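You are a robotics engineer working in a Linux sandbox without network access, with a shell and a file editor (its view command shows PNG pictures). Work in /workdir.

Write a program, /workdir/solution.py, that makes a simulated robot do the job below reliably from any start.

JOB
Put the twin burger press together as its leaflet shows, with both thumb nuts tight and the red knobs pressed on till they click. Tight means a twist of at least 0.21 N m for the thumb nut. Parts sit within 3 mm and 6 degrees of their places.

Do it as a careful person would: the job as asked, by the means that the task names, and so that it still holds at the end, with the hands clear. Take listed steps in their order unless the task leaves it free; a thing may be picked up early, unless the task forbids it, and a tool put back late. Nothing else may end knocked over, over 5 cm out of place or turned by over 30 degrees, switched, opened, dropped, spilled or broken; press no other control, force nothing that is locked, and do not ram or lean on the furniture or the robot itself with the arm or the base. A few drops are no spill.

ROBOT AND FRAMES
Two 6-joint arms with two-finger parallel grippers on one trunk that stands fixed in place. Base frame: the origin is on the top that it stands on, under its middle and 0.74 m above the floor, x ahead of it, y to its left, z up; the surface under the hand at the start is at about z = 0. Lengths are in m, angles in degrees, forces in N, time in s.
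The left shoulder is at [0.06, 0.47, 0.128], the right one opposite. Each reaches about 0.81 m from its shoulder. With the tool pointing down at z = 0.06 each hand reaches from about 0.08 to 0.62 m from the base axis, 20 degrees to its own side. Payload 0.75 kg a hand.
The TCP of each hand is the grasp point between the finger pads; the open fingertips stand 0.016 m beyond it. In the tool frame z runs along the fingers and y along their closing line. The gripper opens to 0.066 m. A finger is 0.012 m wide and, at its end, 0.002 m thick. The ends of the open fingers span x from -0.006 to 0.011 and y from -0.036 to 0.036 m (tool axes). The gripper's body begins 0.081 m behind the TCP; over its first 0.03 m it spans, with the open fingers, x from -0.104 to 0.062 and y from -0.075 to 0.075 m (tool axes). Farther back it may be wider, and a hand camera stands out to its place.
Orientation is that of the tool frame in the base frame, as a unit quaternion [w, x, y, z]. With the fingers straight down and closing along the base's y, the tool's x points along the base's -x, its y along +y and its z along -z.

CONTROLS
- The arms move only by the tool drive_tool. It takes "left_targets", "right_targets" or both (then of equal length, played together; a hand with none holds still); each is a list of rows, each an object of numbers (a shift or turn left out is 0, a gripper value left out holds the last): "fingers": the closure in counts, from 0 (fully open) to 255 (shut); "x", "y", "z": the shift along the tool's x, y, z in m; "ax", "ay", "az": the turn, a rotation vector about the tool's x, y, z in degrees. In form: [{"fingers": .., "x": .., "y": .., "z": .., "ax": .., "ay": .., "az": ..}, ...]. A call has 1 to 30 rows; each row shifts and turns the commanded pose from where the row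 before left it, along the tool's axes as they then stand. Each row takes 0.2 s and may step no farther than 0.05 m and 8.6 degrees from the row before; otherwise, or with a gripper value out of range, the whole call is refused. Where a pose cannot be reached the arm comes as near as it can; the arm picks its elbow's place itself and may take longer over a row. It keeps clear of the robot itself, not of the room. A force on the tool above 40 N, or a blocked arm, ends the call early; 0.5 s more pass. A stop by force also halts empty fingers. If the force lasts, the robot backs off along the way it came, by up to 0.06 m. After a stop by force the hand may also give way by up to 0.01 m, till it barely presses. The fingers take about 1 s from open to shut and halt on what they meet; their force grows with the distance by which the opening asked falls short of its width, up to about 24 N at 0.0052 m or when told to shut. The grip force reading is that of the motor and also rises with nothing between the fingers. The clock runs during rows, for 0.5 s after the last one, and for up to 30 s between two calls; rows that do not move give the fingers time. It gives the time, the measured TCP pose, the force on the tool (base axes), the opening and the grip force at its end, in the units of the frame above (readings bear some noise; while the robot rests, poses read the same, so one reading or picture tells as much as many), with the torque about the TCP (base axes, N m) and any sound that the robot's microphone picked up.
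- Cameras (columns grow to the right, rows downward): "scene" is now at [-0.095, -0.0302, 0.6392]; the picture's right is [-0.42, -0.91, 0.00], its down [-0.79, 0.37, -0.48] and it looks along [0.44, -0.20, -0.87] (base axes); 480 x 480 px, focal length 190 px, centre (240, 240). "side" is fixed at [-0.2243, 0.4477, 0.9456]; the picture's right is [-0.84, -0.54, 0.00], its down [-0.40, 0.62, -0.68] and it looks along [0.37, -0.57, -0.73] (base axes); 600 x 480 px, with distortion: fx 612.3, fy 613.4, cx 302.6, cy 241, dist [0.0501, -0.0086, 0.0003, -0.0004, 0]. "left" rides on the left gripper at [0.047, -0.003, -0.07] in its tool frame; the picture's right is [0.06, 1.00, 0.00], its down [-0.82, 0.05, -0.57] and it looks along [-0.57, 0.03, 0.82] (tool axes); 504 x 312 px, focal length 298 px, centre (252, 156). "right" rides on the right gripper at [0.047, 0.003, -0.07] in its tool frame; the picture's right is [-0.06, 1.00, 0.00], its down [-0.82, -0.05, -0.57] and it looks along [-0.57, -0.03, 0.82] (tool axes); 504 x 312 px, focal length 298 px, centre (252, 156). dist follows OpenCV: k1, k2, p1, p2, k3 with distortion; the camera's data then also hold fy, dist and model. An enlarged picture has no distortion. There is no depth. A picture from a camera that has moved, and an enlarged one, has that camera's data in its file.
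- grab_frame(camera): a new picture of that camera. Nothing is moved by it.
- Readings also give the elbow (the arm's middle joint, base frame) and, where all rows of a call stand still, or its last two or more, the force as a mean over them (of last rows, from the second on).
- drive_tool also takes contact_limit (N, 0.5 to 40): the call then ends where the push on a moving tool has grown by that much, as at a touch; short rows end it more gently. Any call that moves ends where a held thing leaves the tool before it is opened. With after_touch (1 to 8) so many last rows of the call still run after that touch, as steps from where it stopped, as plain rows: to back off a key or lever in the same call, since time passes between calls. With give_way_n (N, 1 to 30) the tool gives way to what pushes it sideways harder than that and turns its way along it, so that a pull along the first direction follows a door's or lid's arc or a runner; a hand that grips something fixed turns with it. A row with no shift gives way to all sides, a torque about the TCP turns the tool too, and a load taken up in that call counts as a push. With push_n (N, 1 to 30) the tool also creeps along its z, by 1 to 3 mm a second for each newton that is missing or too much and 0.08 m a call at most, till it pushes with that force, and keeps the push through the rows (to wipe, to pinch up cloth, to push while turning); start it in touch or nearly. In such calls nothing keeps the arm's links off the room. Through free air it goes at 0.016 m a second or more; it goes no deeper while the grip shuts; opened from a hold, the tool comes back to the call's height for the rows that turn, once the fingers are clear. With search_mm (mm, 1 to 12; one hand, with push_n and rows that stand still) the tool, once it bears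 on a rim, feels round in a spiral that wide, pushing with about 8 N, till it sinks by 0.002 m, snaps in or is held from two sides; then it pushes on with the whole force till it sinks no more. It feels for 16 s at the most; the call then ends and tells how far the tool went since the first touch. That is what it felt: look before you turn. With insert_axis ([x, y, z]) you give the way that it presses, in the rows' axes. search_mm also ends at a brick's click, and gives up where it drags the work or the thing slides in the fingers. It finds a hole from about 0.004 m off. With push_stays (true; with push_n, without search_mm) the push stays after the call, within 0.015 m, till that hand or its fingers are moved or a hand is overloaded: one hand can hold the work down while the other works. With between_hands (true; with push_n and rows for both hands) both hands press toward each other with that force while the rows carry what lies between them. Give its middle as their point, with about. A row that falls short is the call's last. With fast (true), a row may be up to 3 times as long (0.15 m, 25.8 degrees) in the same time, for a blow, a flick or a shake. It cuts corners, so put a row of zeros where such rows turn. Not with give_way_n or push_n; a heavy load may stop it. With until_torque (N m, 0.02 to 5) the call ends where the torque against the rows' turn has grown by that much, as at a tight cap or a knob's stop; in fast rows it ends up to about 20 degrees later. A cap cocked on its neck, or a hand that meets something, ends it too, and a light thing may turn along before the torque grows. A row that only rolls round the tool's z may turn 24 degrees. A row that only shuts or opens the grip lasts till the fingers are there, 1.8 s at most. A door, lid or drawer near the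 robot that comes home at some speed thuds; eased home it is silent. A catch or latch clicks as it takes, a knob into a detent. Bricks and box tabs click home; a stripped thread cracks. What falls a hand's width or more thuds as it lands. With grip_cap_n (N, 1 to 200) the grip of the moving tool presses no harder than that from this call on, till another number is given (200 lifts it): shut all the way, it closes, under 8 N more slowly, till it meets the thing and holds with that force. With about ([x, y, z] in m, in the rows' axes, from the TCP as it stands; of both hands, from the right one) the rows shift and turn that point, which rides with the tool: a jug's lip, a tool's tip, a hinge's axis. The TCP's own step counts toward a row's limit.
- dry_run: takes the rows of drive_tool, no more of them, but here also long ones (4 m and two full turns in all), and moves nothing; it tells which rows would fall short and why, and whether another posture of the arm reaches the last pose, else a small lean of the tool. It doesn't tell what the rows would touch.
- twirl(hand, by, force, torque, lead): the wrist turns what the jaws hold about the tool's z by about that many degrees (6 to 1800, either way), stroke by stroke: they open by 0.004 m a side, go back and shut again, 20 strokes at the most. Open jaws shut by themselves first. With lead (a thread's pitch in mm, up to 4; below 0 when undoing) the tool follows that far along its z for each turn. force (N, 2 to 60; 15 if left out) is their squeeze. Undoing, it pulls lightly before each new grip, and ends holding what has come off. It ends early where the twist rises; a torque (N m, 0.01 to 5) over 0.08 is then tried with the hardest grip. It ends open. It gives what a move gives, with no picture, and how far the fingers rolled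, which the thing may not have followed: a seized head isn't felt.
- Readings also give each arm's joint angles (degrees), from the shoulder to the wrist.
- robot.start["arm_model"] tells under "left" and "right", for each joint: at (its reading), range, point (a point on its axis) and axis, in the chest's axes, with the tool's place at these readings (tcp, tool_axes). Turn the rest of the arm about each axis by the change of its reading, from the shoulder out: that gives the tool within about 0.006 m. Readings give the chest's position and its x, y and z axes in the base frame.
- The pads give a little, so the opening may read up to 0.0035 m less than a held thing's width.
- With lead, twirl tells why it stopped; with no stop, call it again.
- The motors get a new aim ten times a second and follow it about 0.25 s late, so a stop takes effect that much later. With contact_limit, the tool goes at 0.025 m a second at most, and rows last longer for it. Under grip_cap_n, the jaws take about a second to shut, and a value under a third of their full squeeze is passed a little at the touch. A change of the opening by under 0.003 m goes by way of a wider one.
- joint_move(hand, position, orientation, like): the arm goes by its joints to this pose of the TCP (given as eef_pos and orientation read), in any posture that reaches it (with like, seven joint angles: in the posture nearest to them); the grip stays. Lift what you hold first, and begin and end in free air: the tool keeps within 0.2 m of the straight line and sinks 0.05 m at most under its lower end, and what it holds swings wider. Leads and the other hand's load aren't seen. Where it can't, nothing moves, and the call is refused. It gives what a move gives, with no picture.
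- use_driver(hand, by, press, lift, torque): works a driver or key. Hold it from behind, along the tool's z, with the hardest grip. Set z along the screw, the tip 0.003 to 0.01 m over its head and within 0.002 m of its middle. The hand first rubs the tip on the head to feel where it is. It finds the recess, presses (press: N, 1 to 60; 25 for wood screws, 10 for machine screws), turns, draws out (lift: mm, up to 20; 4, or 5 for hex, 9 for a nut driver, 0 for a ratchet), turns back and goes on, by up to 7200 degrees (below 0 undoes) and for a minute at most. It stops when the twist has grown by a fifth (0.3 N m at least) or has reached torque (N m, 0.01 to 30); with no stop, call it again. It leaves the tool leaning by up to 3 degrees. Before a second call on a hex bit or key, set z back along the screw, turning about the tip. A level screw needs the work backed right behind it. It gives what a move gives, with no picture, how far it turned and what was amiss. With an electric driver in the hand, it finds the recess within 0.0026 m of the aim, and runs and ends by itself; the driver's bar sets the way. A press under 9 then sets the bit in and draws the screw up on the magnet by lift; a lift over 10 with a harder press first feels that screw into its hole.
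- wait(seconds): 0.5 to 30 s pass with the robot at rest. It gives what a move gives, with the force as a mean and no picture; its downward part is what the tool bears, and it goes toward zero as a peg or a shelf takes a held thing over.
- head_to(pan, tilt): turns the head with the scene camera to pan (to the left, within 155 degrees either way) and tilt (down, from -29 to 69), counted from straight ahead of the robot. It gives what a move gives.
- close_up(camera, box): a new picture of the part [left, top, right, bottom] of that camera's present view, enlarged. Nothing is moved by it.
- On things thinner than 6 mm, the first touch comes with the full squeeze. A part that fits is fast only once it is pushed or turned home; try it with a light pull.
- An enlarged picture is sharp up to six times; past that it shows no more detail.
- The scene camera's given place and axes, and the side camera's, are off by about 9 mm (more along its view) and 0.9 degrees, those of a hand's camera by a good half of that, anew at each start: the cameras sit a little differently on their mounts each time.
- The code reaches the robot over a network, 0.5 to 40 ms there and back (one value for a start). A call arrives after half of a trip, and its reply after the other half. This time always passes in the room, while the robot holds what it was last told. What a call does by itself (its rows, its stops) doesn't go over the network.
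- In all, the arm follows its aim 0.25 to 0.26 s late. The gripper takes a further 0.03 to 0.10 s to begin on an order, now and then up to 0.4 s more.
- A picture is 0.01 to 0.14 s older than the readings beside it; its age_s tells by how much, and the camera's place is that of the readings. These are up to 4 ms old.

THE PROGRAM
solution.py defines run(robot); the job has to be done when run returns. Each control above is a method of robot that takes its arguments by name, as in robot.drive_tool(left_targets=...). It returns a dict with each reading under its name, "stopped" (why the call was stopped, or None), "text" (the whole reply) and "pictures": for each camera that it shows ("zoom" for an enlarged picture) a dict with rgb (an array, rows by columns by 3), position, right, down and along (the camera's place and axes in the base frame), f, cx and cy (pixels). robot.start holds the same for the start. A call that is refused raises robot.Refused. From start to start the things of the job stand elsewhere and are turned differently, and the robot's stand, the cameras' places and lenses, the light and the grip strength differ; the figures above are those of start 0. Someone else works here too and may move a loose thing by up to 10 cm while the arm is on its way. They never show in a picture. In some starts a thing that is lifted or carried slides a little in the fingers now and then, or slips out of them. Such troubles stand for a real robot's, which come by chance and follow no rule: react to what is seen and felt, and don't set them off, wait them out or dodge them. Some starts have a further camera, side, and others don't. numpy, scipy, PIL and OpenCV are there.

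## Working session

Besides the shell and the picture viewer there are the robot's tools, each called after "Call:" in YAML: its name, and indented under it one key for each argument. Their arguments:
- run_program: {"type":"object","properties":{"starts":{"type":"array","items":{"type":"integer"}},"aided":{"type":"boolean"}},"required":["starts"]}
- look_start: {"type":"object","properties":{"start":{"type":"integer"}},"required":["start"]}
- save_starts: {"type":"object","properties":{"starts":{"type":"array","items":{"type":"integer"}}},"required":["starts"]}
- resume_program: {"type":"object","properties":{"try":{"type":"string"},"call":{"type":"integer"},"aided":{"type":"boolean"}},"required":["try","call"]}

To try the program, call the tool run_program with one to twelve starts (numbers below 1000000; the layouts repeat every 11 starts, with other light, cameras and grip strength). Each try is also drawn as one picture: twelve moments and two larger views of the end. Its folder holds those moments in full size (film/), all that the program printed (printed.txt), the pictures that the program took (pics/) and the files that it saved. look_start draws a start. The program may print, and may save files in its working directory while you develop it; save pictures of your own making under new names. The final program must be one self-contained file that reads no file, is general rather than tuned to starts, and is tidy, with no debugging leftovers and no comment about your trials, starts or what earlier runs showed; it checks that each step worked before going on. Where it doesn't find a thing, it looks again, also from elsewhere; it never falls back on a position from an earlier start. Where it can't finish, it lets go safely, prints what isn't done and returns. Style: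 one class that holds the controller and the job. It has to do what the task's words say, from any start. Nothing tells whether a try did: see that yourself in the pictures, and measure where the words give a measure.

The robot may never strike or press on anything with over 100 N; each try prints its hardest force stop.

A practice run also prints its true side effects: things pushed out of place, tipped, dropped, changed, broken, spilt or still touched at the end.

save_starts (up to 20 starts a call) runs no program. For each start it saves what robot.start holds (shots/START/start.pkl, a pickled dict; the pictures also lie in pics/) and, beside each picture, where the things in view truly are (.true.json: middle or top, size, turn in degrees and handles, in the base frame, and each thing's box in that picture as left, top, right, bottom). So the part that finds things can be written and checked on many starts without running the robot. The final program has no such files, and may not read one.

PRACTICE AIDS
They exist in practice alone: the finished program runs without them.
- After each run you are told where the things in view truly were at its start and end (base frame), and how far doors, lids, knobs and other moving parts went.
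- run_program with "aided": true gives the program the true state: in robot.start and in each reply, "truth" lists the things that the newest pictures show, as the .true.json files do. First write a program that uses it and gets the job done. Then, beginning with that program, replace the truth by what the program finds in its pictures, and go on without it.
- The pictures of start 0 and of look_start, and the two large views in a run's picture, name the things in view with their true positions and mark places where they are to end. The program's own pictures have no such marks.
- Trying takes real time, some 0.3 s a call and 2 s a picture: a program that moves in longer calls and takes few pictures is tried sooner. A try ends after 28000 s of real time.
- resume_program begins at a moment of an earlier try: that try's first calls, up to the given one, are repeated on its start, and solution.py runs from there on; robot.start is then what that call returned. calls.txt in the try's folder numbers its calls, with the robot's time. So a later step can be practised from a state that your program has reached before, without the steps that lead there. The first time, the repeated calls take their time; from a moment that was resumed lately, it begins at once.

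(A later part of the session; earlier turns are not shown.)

```bash
cd /workdir; cat src/a_head.py src/b_est.py
```

```text
"""Assembles the twin burger press with the right arm.

The head camera surveys the table. The hand camera then fits edge models of the parts to its
pictures, and one Kalman filter keeps the parts' poses together with the errors of the arm and of
the camera mounts. Lengths are in metres and angles in radians; the shape tables are in millimetres.
"""
import itertools
from types import SimpleNamespace

import cv2
import numpy as np
from scipy import ndimage, stats
from scipy.spatial.transform import Rotation

MM, DEG = 1e-3, np.pi / 180
EX, EY, EZ = np.eye(3)


def pose(place=(0, 0, 0), turn=(0, 0, 0)):
    """The 4 x 4 pose with this origin and rotation vector."""
    result = np.eye(4)
    result[:3, :3] = cv2.Rodrigues(np.asarray(turn, float))[0]
    result[:3, 3] = place
    return result


def turn_of(frame):
    return Rotation.from_matrix(frame[:3, :3]).as_rotvec()


def apply(frame, points):
    """Points of a frame in the world; a stack of frames gives a stack of them."""
    origin = frame[:3, 3] if frame.ndim == 2 else frame[..., None, :3, 3]
    return np.asarray(points) @ np.swapaxes(frame[..., :3, :3], -1, -2) + origin


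def inverse(frame):
    return np.linalg.inv(frame)


def unit(vectors):
    return vectors / (np.linalg.norm(vectors, axis=-1, keepdims=True) + 1e-12)


def wrap(angle, period=2 * np.pi):
    return (angle + period / 2) % period - period / 2


def heading(vector):
    return np.arctan2(vector[1], vector[0])


def twists(frame):
    """World twists (shift, turn) of unit shifts along and unit turns about a frame's axes."""
    axes, origin = frame[:3, :3], frame[:3, 3]
    return np.block([[axes, np.cross(origin, axes.T).T], [np.zeros((3, 3)), axes]])


# An edge is a list of samples: point, tangent, the normals of the two faces that meet there and the
# radius of its rounding. An edge with normals counts only where it is part of the outline.

def samples(points, tangents, first=(0, 0, 0), second=(0, 0, 0), rounding=0.):
    columns = np.broadcast_arrays(points * MM, tangents, first, second)
    return np.column_stack([*columns, np.full(len(points), rounding * MM)])


def rim(radius, z, x=0, facing=0, rounding=0.):
    angles = np.linspace(0, 2 * np.pi, int(20 + 2 * radius), endpoint=False)
    out = np.column_stack([np.cos(angles), np.sin(angles), 0 * angles])
    points = (radius - rounding) * out + [x, 0, z - facing * rounding]
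    return samples(points, np.cross(EZ, out), out * abs(facing), facing * EZ, rounding)


def line(start, end, first=(0, 0, 0), second=(0, 0, 0), rounding=0., step=4):
    start, end = np.array(start, float), np.array(end, float)
    count = max(3, int(np.linalg.norm(end - start) / step))
    return samples(np.linspace(start, end, count), unit(end - start), first, second, rounding)


def rod(radius, low, high, x=0):
    ends = (x, 0, low), (x, 0, high)
    return np.vstack([line(*ends, rounding=radius), line(*ends[::-1], rounding=radius)])


def border(half_x, half_y, z, facing=0, rounding=0.):
    sides = []
    for out, along, reach, span in (EX, EY, half_x, half_y), (EY, EX, half_y, half_x):
        for sign in 1, -1:
            middle = sign * out * (reach - rounding) + (z - facing * rounding) * EZ
            run = along * (span - rounding - 2)
            sides.append(line(middle - run, middle + run, sign * out * abs(facing), facing * EZ, rounding))
    return sides


def shape(edges, tubes=(), slab=None):
    """Each edge is matched as one feature. Tubes (x, radius, bore, low, high) and a slab (half x, half y,
    height) are the solid parts, and the hull is points on those."""
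    features = np.concatenate([np.full(len(edge), number) for number, edge in enumerate(edges)])
    hull = [rim(radius, z, x)[::3] for x, radius, _, *ends in tubes for z in ends]
    if slab is not None:
        hull += [side[::3] for z in (0, slab[2]) for side in border(*slab[:2], z)]
    return SimpleNamespace(edges=np.vstack(edges), features=features, tubes=np.reshape(tubes, (-1, 5)) * MM,
                           slab=None if slab is None else np.array(slab) * MM, hull=np.vstack(hull or edges)[:, :3])


def finger(side):
    """The outline of a fingertip as the hand camera sees it, drawn at an opening of twice HALF_GAP."""
    strokes = np.array([[[-9.6, 2.1, -6.3], [-1.9, 0, 14.8]], [[-0.6, -0.15, 15.8], [7.6, -0.05, 15.9]],
                        [[9.05, 3.4, 12], [11.85, 10.25, -2.8]]])
    return np.vstack([line(*stroke, step=1.1) for stroke in (strokes + HALF_GAP * EY) * [1, side, 1]])


HALF_GAP = 10
SEATS, POSTS = (-36, 36), (-88, 88)
SHAPES = {
    "fingers": shape([finger(1), finger(-1)]),
    "base": shape(
        border(104.85, 44.8, 16.85, 1, 2.55)
        + [np.vstack([rim(30.5, 17.4, x), rim(32.1, 22.85, x), rim(34.2, 22.85, x)]) for x in SEATS]
        + [np.vstack([rim(8.05, 80.25, x), rim(3, 102.3, x), rod(7.95, 30, 76, x), rod(3.95, 84, 99, x)])
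           for x in POSTS],
        [(x, 34.5, 31, 17, 22) for x in SEATS] + [(x, 8, 0, 17, 80) for x in POSTS]
        + [(x, 3.7, 0, 80, 101.5) for x in POSTS], (103.8, 43.8, 16)),
    "ring": shape([np.vstack([rim(29.75, 32.05), rim(27, 31), rim(27, 1.2), rod(30.15, 3, 29)])],
                  [(0, 30, 27, 0, 31)]),
    "disc": shape([np.vstack([rim(26.2, 10.1, 0, 1, 2.1), rim(26.2, -0.1, 0, -1, 2.1)])], [(0, 25.6, 0, 0.6, 9.4)]),
    "plunger": shape([np.vstack([rim(26.3, 16), rim(26.3, 0.1, 0, -1, 2)]),
                      np.vstack([rod(6, 22, 78), rim(6.05, 80.9, 0, 1), rod(4, 83, 92), rim(2.8, 94.6)])],
                     [(0, 25.8, 0, 1, 16), (0, 6, 0, 16, 80), (0, 3.8, 0, 80, 93)]),
    "bridge": shape(border(101.95, 13.85, 9.75) + [rim(6.8, 9.75, x) for x in SEATS]
                    + [rim(4.65, 9.75, x) for x in POSTS], slab=(102, 14, 10)),
    "nut": shape([np.vstack([rim(14.55, 15.05), rim(4.15, 15.05), rim(14.3, 4.3, 0, -1), rim(8.7, 0), rim(4.75, 0)])],
                 [(0, 14.3, 4.2, 4.5, 15), (0, 8.7, 3.6, 0, 4.5)]),
    "knob": shape([np.vstack([rim(15.8, 23.85, 0, 1, 3.3), rim(15.8, 12.9, 0, -1, 1.5), rim(9.7, 0), rim(4.4, 0),
                              rod(9.7, 2, 10)])],
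                  [(0, 15.3, 0, 13.5, 22), (0, 9.7, 0, 0, 13.5)]),
}
FEATURES = max(model.features.max() for model in SHAPES.values()) + 1

# How each kind shows from above: its colour, the height of the face that has it, and that face's
# size as a radius or as half length and half width.
FACES = {"base": ("green", 17, (105, 45)), "bridge": ("pale", 10, (102, 14)), "plunger": ("pale", 13, 26),
         "disc": ("pale", 10, 26), "ring": ("pale", 32, 28.5), "nut": ("dark", 12, 15), "knob": ("red", 19, 16)}

# The parts in the leaflet's order. On the part: the width that the fingers hold, its height, and the
# height of the fingertips. How much wider they open to let go, and the leans that the hand may have.
# For its underside, above the table: where it must pass into a narrow fit, the depth to which the hand
# brings it and where it rests. Its distance from the press's middle, and the kind of part that it goes
# into or onto where that is loose itself.
HANDLING = {kind: SimpleNamespace(**dict(zip(
    ("width", "height", "grip", "slack", "leans", "gates", "depth", "rest", "pitch", "mate"), row)))
    for kind, row in {
        "ring": (60, 32, 15, 6, (-18, 18), (23,), 17, 17, 36, None),
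        "disc": (52, 10, 4.6, 4, (-3, 3), (49,), 46.2, 17, 36, "ring"),
        "plunger": (12, 95, 48, 12, (-6, 18), (49,), 27, 27, 36, "ring"),
        "bridge": (28, 10, 2.5, 12, (-18, 18), (121.5, 108), 80, 80, 0, None),
        "nut": (29.5, 15, 6.5, 12, (-12, 12), (102.3,), 98.5, 90, 88, None),
        "knob": (32, 26, 13, 12, (-6, 6), (121.5,), 115, 111.5, 36, "plunger")}.items()}
STEPS = [(kind, side) for kind, handling in HANDLING.items() for side in ((1, -1) if handling.pitch else (0,))]

# The width of a plunger's pin, the height at which its rod ends, and the grips that serve where the usual
# one is out of reach.
PIN_WIDTH, ROD_END, HIGH_GRIPS = 8, 81, (66, 88)

# The nuts' thread pitch in mm, and the push of a touch in N.
THREAD, TOUCH = 1.25, 5

# In N m: the twist that is tight, that aimed at, the wrist's own drag and the most that its reading is off.
TIGHT, TWIST, DRAG, JITTER = 0.21, 0.3, 0.04, 0.12

# The share of its edges that a newly found thing must show.
CERTAIN = {"base": 0.55, "ring": 0.62, "disc": 0.62, "plunger": 0.45, "bridge": 0.75, "nut": 0.7, "knob": 0.76}

# Doubts about a pose: sideways and upward in mm, tilt and turn in degrees.
STEADY, NUDGED, LYING = (0.25, 0.1, 0.25, 0.25), (0.8, 0, 0, 0.5), (8, 0.05, 0.05, 4)
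SEATED, SLID, ASKEW, FALLEN = (0.45, 0.15, 0.25, 0.3), (2, 2, 3, 3), (6, 6, 10, 8), (4, 4, 15, 0)

# The ways in which a fallen part may point: headings and tilts.
ATTITUDES = [(yaw, tilt) for tilt in np.linspace(0, np.pi, 9)
             for yaw in np.linspace(0, 2 * np.pi, int(16 * np.sin(tilt)) + 1, endpoint=False)]

SHOULDER = np.array([0.06, -0.47, 0.128])
LINKS = np.array([SHOULDER, [0, 0, 0], [0.05955, 0, 0.3], [0, 0, 0.3], [0, 0, 0], [0, 0, 0]])
AXES = np.array([EZ, EY, EY, EZ, EY, EZ])
TOOL_LENGTH, TIP, OPEN, FOOT = 0.2, 0.016, 0.066, 0.125
PINCH = np.array([0.003, 0, TIP])
STILL = {"z": 0.}
MOUNT = pose([0.0473, 0.0028, -0.07], np.array([-26.88, -28.52, 90.17]) * DEG)

# The outline of one finger in the tool's frame, with y counted outward from its pad.
FINGER = np.array([[-26, 6.7, -52], [-1.55, -0.15, 15.8], [8.55, -0.05, 15.9], [8.3, 1.7, 15.9], [15.2, 18.2, -20],
                   [25.8, 6.8, -46.7], [22, 34, -50]])

# The joints' limits, and how far each must be led to overcome its friction.
LIMITS = np.array([[-170, -100, 24, -170, 12, -170], [170, 66, 172, 170, 122, 170]]) * DEG
FRICTION = np.array([0.13, 0.8, 0.36, 0.16, 0.22, 0.18]) * DEG

# Balls (x, y, z, radius) that enclose a finger, with y counted from its pad, and the rest of the hand.
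FINGER_BALLS = np.array([[0.5, 1.5, 14, 2], [6.5, 1.5, 14, 2], [-2, 4.5, 3, 4], [7, 4.5, 3, 4], [-4, 8, -12, 7],
                         [7, 8, -12, 7], [-8, 13, -30, 11], [9, 13, -30, 11], [-12, 18, -55, 15], [12, 18, -55, 15]])
HAND_BALLS = np.array([[x, y, -97, 17] for x in (-25, 10) for y in (-60, -30, 0, 30, 60)]
                      + [[47, 0, -77, 16], [-80, 0, -106, 27], [-55, 0, -115, 25], [0, 0, -135, 36], [0, 0, -195, 36]])

# Those that enclose the back of the elbow, in metres in the upper arm's frame.
ELBOW_BALLS = np.array([[0, -0.03, 0.3, 0.036], [0, 0.03, 0.3, 0.036]])

# The robot's own shoulder and neck: x, y, radius and height.
COLUMNS = np.array([[0.06, -0.47, 0.07, 0.17], [-0.06, -0.47, 0.055, 0.09], [0, 0, 0.048, 0.04], [-0.01, 0, 0.035, 0.7]])

# Where the filter's state keeps the errors of the arm's joints and of the two cameras' mounts.
# Six entries for each thing follow.
JOINTS, HAND_CAMERA, HEAD_CAMERA = slice(0, 6), slice(6, 12), slice(12, 18)

# The map of the table: rows run along x and columns along y.
CELL = 1.5 * MM
MAP_X, MAP_Y = np.arange(-0.12, 0.70, CELL), np.arange(-0.76, 0.32, CELL)
GRID = np.dstack(np.meshgrid(MAP_X, MAP_Y, 0, indexing="ij"))
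WORK_AREA = (abs(GRID[..., 0] - 0.28) < 0.36) & (GRID[..., 1] < 0.24)
VOXEL = 4 * CELL


def chain(joints):
    """The frames of the arm's six joints and of the tool; joints may be a stack of postures."""
    joints = np.asarray(joints)
    frame, frames = np.eye(4), []
    for link, axis, angle in zip(LINKS, AXES, np.moveaxis(joints, -1, 0)):
        step = np.tile(pose(link), angle.shape + (1, 1))
        i, j = (0, 1) if axis[2] else (2, 0)
        step[..., i, i] = step[..., j, j] = np.cos(angle)
        step[..., j, i], step[..., i, j] = np.sin(angle), -np.sin(angle)
        frame = frame @ step
        frames.append(frame)
    return frames + [frame @ pose(TOOL_LENGTH * EZ)]


def solve_arm(tool):
    """The elbow-up posture for a tool pose, or for a stack of them; stretched where out of reach."""
    wrist = tool[..., :3, 3] - TOOL_LENGTH * tool[..., :3, 2] - SHOULDER
    upper, fore, crank = np.linalg.norm(LINKS[2]), LINKS[3, 2], np.arctan2(LINKS[2, 0], LINKS[2, 2])
    waist, out = np.arctan2(wrist[..., 1], wrist[..., 0]), np.hypot(wrist[..., 0], wrist[..., 1])
    bend = np.arccos(np.clip((out ** 2 + wrist[..., 2] ** 2 - upper ** 2 - fore ** 2) / (2 * upper * fore), -1, 1))
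    pitch = np.arctan2(out, wrist[..., 2]) - np.arctan2(fore * np.sin(bend), upper + fore * np.cos(bend))
    arm = np.stack([waist, pitch - crank, bend + crank], -1)
    forearm = chain(np.concatenate([arm, 0 * arm], -1))[2]
    rest = np.swapaxes(forearm[..., :3, :3], -1, -2) @ tool[..., :3, :3]
    hand = [np.arctan2(rest[..., 1, 2], rest[..., 0, 2]), np.arccos(np.clip(rest[..., 2, 2], -1, 1)),
            np.arctan2(rest[..., 2, 1], -rest[..., 2, 0])]
    return np.concatenate([arm, np.stack(hand, -1)], -1)


def blend(start, end, count):
    """Poses on the straight way from one to another, the first left out."""
    turn = turn_of(inverse(start) @ end)
    return np.array([pose((end - start)[:3, 3] * share) @ start @ pose(turn=turn * share)
                     for share in np.arange(1, count + 1) / count])


def pointing(place, yaw, lean=0., local=(0, 0, 0)):
    """The tool pose, fingers down, that has its point local at this place; a lean tips them along the yaw."""
    return pose(place, yaw * EZ) @ pose(turn=(np.pi - lean) * EY) @ pose(-np.asarray(local))


def sample(image, points):
    """Interpolated values of an image at points given as (column, row)."""
    points = np.asarray(points, np.float32)
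    return cv2.remap(image, points[..., 0], points[..., 1], cv2.INTER_LINEAR)


class PressAssembler:
    def __init__(self, robot):
        self.robot = robot
        self.reading = robot.start
        self.errors = np.zeros(HEAD_CAMERA.stop)
        self.covariance = np.diag(np.r_[np.array([2, 1, 0.6, 4, 1.8, 1.8]) * DEG, [5 * MM] * 3, [0.6 * DEG] * 3,
                                        [10 * MM] * 3, [1 * DEG] * 3] ** 2)
        self.things, self.fitted = [], {}
        self.fingers = self.add("fingers")
        self.put(self.fingers, "hand", self.where("hand"), (0.1, 0.1, 0.1, 0.1))
        self.seen_from = self.posture()
        self.aim, self.sense, self.lag = self.tool_reading(), np.zeros(6), np.zeros(6)
        self.clicked = False
        self.wall, self.first_survey, self.clutter, self.room = pose(SHOULDER - 0.13 * EY), None, None, None
        self.base = self.add("base")
        self.parts = [self.add(kind) for kind in FACES for step in STEPS if step[0] == kind]

    def call(self, control, **arguments):
        reply = getattr(self.robot, control)(**arguments)
        if "right_eef_pos" in reply:
            self.reading = reply
        self.clicked |= any(sound in str(reply.get("heard")) for sound in ("snap", "click"))
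        return reply

    # ---- what the robot believes ----

    def tool_reading(self, hand="right"):
        w, x, y, z = self.reading[hand + "_orientation"]
        return pose(self.reading[hand + "_eef_pos"], Rotation.from_quat([x, y, z, w]).as_rotvec())
< truncated lines 298-336 >
... (0, 6))
        thing = SimpleNamespace(kind=kind, shape=SHAPES[kind], number=len(self.things), slot=slice(size, size + 6),
                                carrier=None, pose=None, last_seen=None)
        self.things.append(thing)
        return thing

    def put(self, thing, carrier, frame, spread):
        """Believes a thing to be at this world pose from now on, riding on the carrier."""
        thing.carrier, thing.pose = carrier, inverse(self.where(carrier)) @ frame
        self.covariance[thing.slot] = self.covariance[:, thing.slot] = 0
        self.loosen(thing, spread)

    def forget(self, thing):
        if thing.pose is not None:
            thing.last_seen, thing.carrier, thing.pose = self.where(thing), None, None

    def known(self):
        """The base and the parts, as far as their poses are known."""
        return [thing for thing in [self.base] + self.parts
                if thing.pose is not None and (thing.carrier is not self.base or self.base.pose is not None)]

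    def held(self):
        return next((part for part in self.parts if part.carrier == "hand"), None)

    def loosen(self, thing, spread):
        """Adds doubt to a pose: sideways and upward in mm, then tilt and turn in degrees."""
        side, up, tilt, spin = spread
        doubt = np.array([side * MM, side * MM, up * MM, tilt * DEG, tilt * DEG, spin * DEG])
        self.covariance[thing.slot, thing.slot] += np.diag(doubt ** 2 + 1e-12)

    def beliefs(self):
        return self.errors.copy(), [thing.pose for thing in self.things]

    def believe(self, beliefs, change=None):
        errors, poses = beliefs
        change = np.zeros(len(self.covariance)) if change is None else change
        self.errors = errors + change[:len(errors)]
        for thing, old in zip(self.things, poses):
            thing.pose = None if old is None else old @ pose(*change[thing.slot].reshape(2, 3))

    # ---- fitting edge models to pictures ----

    def develop(self, shot, from_hand):
        """A picture with its colour gradients and the posture in which it was taken."""
        rgb = np.sqrt(np.asarray(shot["rgb"], np.float32) * 255)
        smooth = cv2.GaussianBlur(rgb, (0, 0), 0.9)
        dx, dy = (cv2.Scharr(smooth, -1, *order) / 32 for order in ((1, 0), (0, 1)))
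        noise = 0.3 + 0.8 * np.median(np.sqrt((dx * dx + dy * dy).sum(2)))
        dx, dy = dx / noise, dy / noise
        grain = np.dstack([(dx * dx - dy * dy).sum(2), (2 * dx * dy).sum(2)])
        given = pose(shot["position"], Rotation.from_matrix(
            np.column_stack([shot["right"], shot["down"], shot["along"]])).as_rotvec())
        return SimpleNamespace(
            rgb=np.asarray(shot["rgb"]), given=given, focal=shot["f"], size=np.array(rgb.shape[1::-1]),
            centre=np.array([shot["cx"], shot["cy"]]) - 0.5, opening=self.opening(),
            joints=self.posture() if from_hand else None, slopes=(dx, dy),
            grain=grain / (np.linalg.norm(grain, axis=2, keepdims=True) + 12))

    @staticmethod
    def project(picture, camera, points):
        local = apply(inverse(camera), points)
        return picture.centre + picture.focal * local[..., :2] / np.maximum(local[..., 2:], 0.004)

    def open_view(self, picture):
        """A mask: 2 where the view is open, 1 where the fingers cover it and 0 along the picture's edge."""
        mask = np.full(picture.size[::-1] - 6, 2, np.uint8)
        if picture.joints is not None:
            camera = inverse(self.hand(picture.joints)[0]) @ self.camera(picture)[0]
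            for side in 1, -1:
                corners = (FINGER * MM + picture.opening / 2 * EY) * [1, side, 1]
                hull = cv2.convexHull(self.project(picture, camera, corners).astype(np.int32) - 3)
                cv2.fillConvexPoly(mask, hull, 1)
                cv2.polylines(mask, [hull], True, 1, int(picture.focal / 40) + 1)
        return np.pad(mask, 3)

    @staticmethod
    def blocked(solid, starts, eye, margin):
        """Which sight lines from these points to the eye pass through the solid grown by the margin."""
        ways = eye - starts + 1e-9

        def between(axis, low, high):
            ends = np.array([low - margin - starts[:, axis], high + margin - starts[:, axis]]) / ways[:, axis]
            return ends.min(0), ends.max(0)

        def within(x, radius):
            offset, square = starts[:, :2] - [x, 0], (ways[:, :2] ** 2).sum(1)
            middle = -(offset * ways[:, :2]).sum(1) / square
            half = np.sqrt(np.maximum(middle ** 2 - ((offset ** 2).sum(1) - radius ** 2) / square, 0))
            return middle - half, middle + half

        def overlap(*spans):
            return np.max([s[0] for s in spans], 0).clip(0), np.min([s[1] for s in spans], 0).clip(None, 1)

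        hit = np.zeros(len(starts), bool)
        for x, radius, bore, low, high in solid.tubes:
            enter, leave = overlap(within(x, radius + margin), between(2, low, high))
            first, last = within(x, np.maximum(bore - margin, 0) * (bore > 0))
            hit |= (enter < leave) & ((enter < first) | (leave > last))
        if solid.slab is not None:
            x, y, z = solid.slab
            enter, leave = overlap(between(0, -x, x), between(1, -y, y), between(2, 0, z))
            hit |= enter < leave
        return hit

    def edges_of(self, thing, picture, eye):
        """The samples of a thing's edges that make its outline from this eye: where they are, which way is
        outward, and how the state moves them that way."""
        frame, slopes = self.frame(thing, picture.joints)
        points, tangents, first, second, rounding = np.split(thing.shape.edges, [3, 6, 9, 12], 1)
        if thing.kind == "fingers":
            points = points + np.sign(points * EY) * (picture.opening / 2 - HALF_GAP * MM)
        across = unit(np.cross(tangents, apply(inverse(frame), eye) - points))
        across[(across * (first + second)).sum(1) < 0] *= -1
        seen = ((across * first).sum(1) >= 0) & ((across * second).sum(1) >= 0)
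        points, across = apply(frame, points + rounding * across)[seen], across[seen] @ frame[:3, :3].T
        return points, across, np.hstack([across, np.cross(points, across)]) @ slopes, thing.shape.features[seen]

    def outline(self, picture, thing, mask):
        """The thing's visible edge samples in the picture; the base's take in the parts that are fitted to it."""
        camera, camera_slopes = self.camera(picture)
        members = [thing] + [part for part in self.fitted.values() if part.carrier is thing]
        edges = [self.edges_of(member, picture, camera[:3, 3]) for member in members]
        owners = np.repeat([member.number for member in members], [len(edge[0]) for edge in edges])
        points, across, slopes, features = (np.concatenate(column) for column in zip(*edges))
        pixels = self.project(picture, camera, points)
        seen = sample(mask, pixels[None])[0] > (thing.kind != "fingers")
        for other in self.known():
            if seen.any():
                local = inverse(self.frame(other, picture.joints)[0])
                margin = np.where(owners[seen] == other.number, -0.4, 1.8 if other.carrier == "hand" else 0.8) * MM
                seen[seen] = ~self.blocked(other.shape, apply(local, points[seen]), apply(local, camera[:3, 3]), margin)
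        points, across = points[seen], across[seen]
        normals = across @ camera[:3, :2]
        depths = (points - camera[:3, 3]) @ camera[:3, 2]
        return SimpleNamespace(
            pixels=pixels[seen], normals=unit(normals), scale=depths * np.linalg.norm(normals, axis=1) / picture.focal,
            slopes=slopes[seen] - np.hstack([across, np.cross(points, across)]) @ camera_slopes,
            features=(features + FEATURES * owners)[seen])

    @staticmethod
    def nearest_edges(picture, outline, reach):
        """For each sample, the offset of the best edge within reach along its normal, and its weight."""
        normals = outline.normals[:, None]
        reach = np.maximum(reach / outline.scale, 1.5)[:, None]
        steps = np.arange(-np.ceil(reach.max()) - 1, np.ceil(reach.max()) + 1.1, 0.5)
        dx, dy = (sample(slope, outline.pixels[:, None] + steps[:, None] * normals) for slope in picture.slopes)
        across = np.linalg.norm(dx * normals[..., :1] + dy * normals[..., 1:], axis=-1)
        along = np.linalg.norm(dy * normals[..., :1] - dx * normals[..., 1:], axis=-1)
        before, here, after = across[:, :-2], across[:, 1:-1], across[:, 2:]
        offsets = steps[1:-1] + 0.25 * (before - after) / np.minimum(before - 2 * here + after, -1e-6)
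        clear = (here - 1.5 * along[:, 1:-1] - 0.7).clip(0) * (here >= before) * (here > after) * (abs(offsets) < reach)
        weights = clear / (clear + 2)
        best = np.arange(len(reach)), (weights * np.exp(-1.5 * (steps[1:-1] / reach) ** 2)).argmax(1)
        return offsets[best].clip(-99, 99) * outline.scale, weights[best]

    @staticmethod
    def best_shifts(picture, outline, reach, groups):
        """Shifts each group of samples as a whole to where it meets most edges; gives offsets and weights."""
        scale, count = np.median(outline.scale), int(np.clip(reach / MM, 6, 20))
        field = cv2.GaussianBlur(picture.grain, (0, 0), 0.6 * reach / count / scale)
        steps = np.linspace(-1, 1, 2 * count + 1) * reach / scale
        shifts = np.dstack(np.meshgrid(steps, steps)).reshape(-1, 2)
        shifts = shifts[np.linalg.norm(shifts, axis=1) <= steps[-1]]
        x, y = outline.normals.T
        met = np.einsum("nsk,nk->ns", sample(field, outline.pixels[:, None] + shifts),
                        np.column_stack([x * x - y * y, 2 * x * y]))
        offsets, weights = np.zeros((2, len(x)))
        for members in (groups == group for group in np.unique(groups)):
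            score = met[members].mean(0) * (1 - 0.2 * (shifts ** 2).sum(1) / steps[-1] ** 2)
            offsets[members] = outline.normals[members] @ shifts[score.argmax()] * outline.scale[members]
            weights[members] = np.clip(3 * score.max(), 0, 1) * min(1, 30 / members.sum(), members.sum() / 12)
        return offsets, weights

    def match(self, pictures, thing, reach):
        """Moves the beliefs to where the thing's edges show, each sought up to reach from where it is expected.

        Returns the share of the expected edges that show, and the covariance that goes with the result.
        """
        start, change = self.beliefs(), np.zeros(len(self.covariance))
        stages = [("whole", reach)]
        stages += [("features", window * MM) for window in (14, 10, 7, 5, 3.5, 2.5) if window * MM < reach / 2]
        stages += [("samples", window * MM) for window in (1.6, 1.2, 0.9, 0.7, 0.5, 0.5)]
        masks = [self.open_view(picture) for picture in pictures]
        for stage, window in stages:
            rows, found = [], np.zeros((2, FEATURES * len(self.things)))
            for picture, mask in zip(pictures, masks):
                outline = self.outline(picture, thing, mask)
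                if len(outline.scale) < 6:
                    continue
                if stage == "samples":
                    offsets, weights = self.nearest_edges(picture, outline, window)
                    found += [np.bincount(outline.features, hits, found.shape[1]) for hits in (weights > 0.25, None)]
                else:
                    offsets, weights = self.best_shifts(picture, outline, window, outline.features * (stage != "whole"))
                noise = np.hypot(0.4 * MM if stage == "samples" else window / 5, 1.5 * outline.scale)
                rows.append((outline.slopes, offsets + outline.slopes @ change, weights / noise ** 2,
                             np.maximum(window / 4, outline.scale)))
            if not rows:
                return 0, self.covariance
            slopes, offsets, weights, slack = (np.concatenate(column) for column in zip(*rows))
            trust = weights
            for _ in range(4):
                information = slopes.T @ (slopes * trust[:, None])
                posterior = np.linalg.solve(np.eye(len(change)) + self.covariance @ information, self.covariance)
                change = posterior @ (slopes.T @ (trust * offsets))
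                trust = weights / (1 + ((offsets - slopes @ change) / slack) ** 2)
            self.believe(start, change)
        counts = np.minimum(found[1], 25)
        share = (counts * found[0] / np.maximum(found[1], 1)).sum() / max(counts.sum(), 20)
        return share, (posterior + posterior.T) / 2

    def fit(self, pictures, thing, reach, enough=0.65):
        """Takes over the match if the thing shows enough of its edges, and tells whether it did."""
        start = self.beliefs()
        share, covariance = self.match(pictures, thing, reach)
        if share >= enough:
            self.covariance = covariance
        else:
            self.believe(start)
        return share >= enough

    def follow_up(self, pictures, thing, *doubts):
        """Fits a thing that may have moved. A greater doubt counts only where it explains clearly more."""
        start, prior, best, result = self.beliefs(), self.covariance, min(CERTAIN[thing.kind] - 0.03, 0.57), None
        for doubt in doubts:
            if best < 0.85:
                self.covariance = prior.copy()
                self.loosen(thing, doubt)
                share, covariance = self.match(pictures, thing, (2.5 + 2 * doubt[0]) * MM)
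                if share >= best + 0.08:
                    best, result = share, (self.beliefs(), covariance)
                self.believe(start)
        beliefs, self.covariance = result or (start, prior)
        self.believe(beliefs)
        return result is not None

    def try_poses(self, pictures, thing, frames, doubt):
        """Fits a thing on trial from each of these world poses; gives the shares that show and the poses it took."""
        start, prior, results = self.beliefs(), self.covariance, []
        reach = (2.5 + 2 * doubt[0] + doubt[2] * DEG * HANDLING[thing.kind].height) * MM
        for frame in frames:
            self.covariance = 0 * prior
            self.put(thing, thing.carrier, frame, doubt)
            results.append((self.match(pictures, thing, reach)[0], self.where(thing)))
        self.covariance = prior
        self.believe(start)
        return map(np.array, zip(*results))

    def in_view(self, pictures, thing):
        return sum(len(self.outline(picture, thing, self.open_view(picture)).pixels) for picture in pictures) > 30

    def guess(self, pictures, thing, carrier, frames, doubt, enough=0.7):
        """Fits the thing from the first of these world poses at which it shows; it is forgotten if none does."""
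        for frame in frames:
            self.put(thing, carrier, frame, doubt)
            if self.fit(pictures, thing, (2.5 + 2 * doubt[0]) * MM, enough):
                return True
        self.forget(thing)
        return False
```

```bash
cd /workdir; sed -n 1,75p src/b_est.py
```

```text
class PressAssembler:
    def __init__(self, robot):
        self.robot = robot
        self.reading = robot.start
        self.errors = np.zeros(HEAD_CAMERA.stop)
        self.covariance = np.diag(np.r_[np.array([2, 1, 0.6, 4, 1.8, 1.8]) * DEG, [5 * MM] * 3, [0.6 * DEG] * 3,
                                        [10 * MM] * 3, [1 * DEG] * 3] ** 2)
        self.things, self.fitted = [], {}
        self.fingers = self.add("fingers")
        self.put(self.fingers, "hand", self.where("hand"), (0.1, 0.1, 0.1, 0.1))
        self.seen_from = self.posture()
        self.aim, self.sense, self.lag = self.tool_reading(), np.zeros(6), np.zeros(6)
        self.clicked = False
        self.wall, self.first_survey, self.clutter, self.room = pose(SHOULDER - 0.13 * EY), None, None, None
        self.base = self.add("base")
        self.parts = [self.add(kind) for kind in FACES for step in STEPS if step[0] == kind]

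    def call(self, control, **arguments):
        reply = getattr(self.robot, control)(**arguments)
        if "right_eef_pos" in reply:
            self.reading = reply
        self.clicked |= any(sound in str(reply.get("heard")) for sound in ("snap", "click"))
        return reply

    # ---- what the robot believes ----

    def tool_reading(self, hand="right"):
        w, x, y, z = self.reading[hand + "_orientation"]
        return pose(self.reading[hand + "_eef_pos"], Rotation.from_quat([x, y, z, w]).as_rotvec())

    def posture(self):
        return solve_arm(self.tool_reading())

    def hand(self, joints=None):
        """The tool's true pose at these joint readings, and its twists by the filter's state."""
        joints = self.posture() if joints is None else joints
        frames = chain(joints + self.errors[JOINTS])
        slopes = np.zeros((6, len(self.covariance)))
        slopes[:, JOINTS] = np.column_stack([twists(f)[:, 3:] @ axis for f, axis in zip(frames, AXES)])
        return frames[-1], slopes

    def frame(self, thing, joints=None):
        """A thing's pose in the world, and its twists. It rests on the table, on a thing or in the hand."""
        if thing is None:
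            return np.eye(4), np.zeros((6, len(self.covariance)))
        if thing == "hand":
            return self.hand(joints)
        carrier, slopes = self.frame(thing.carrier, joints)
        frame = carrier @ thing.pose
        slopes[:, thing.slot] += twists(frame)
        return frame, slopes

    def where(self, thing):
        return self.frame(thing)[0]

    def camera(self, picture):
        if picture.joints is None:
            frame, slopes, slot = picture.given, self.frame(None)[1], HEAD_CAMERA
        else:
            (frame, slopes), slot = self.hand(picture.joints), HAND_CAMERA
            frame = frame @ MOUNT
        frame = frame @ pose(*self.errors[slot].reshape(2, 3))
        slopes[:, slot] += twists(frame)
        return frame, slopes

    def add(self, kind):
        size = len(self.covariance)
        self.covariance = np.pad(self.covariance, (0, 6))
        thing = SimpleNamespace(kind=kind, shape=SHAPES[kind], number=len(self.things), slot=slice(size, size + 6),
                                carrier=None, pose=None, last_seen=None)
        self.things.append(thing)
        return thing

    def put(self, thing, carrier, frame, spread):
        """Believes a thing to be at this world pose from now on, riding on the carrier."""
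```

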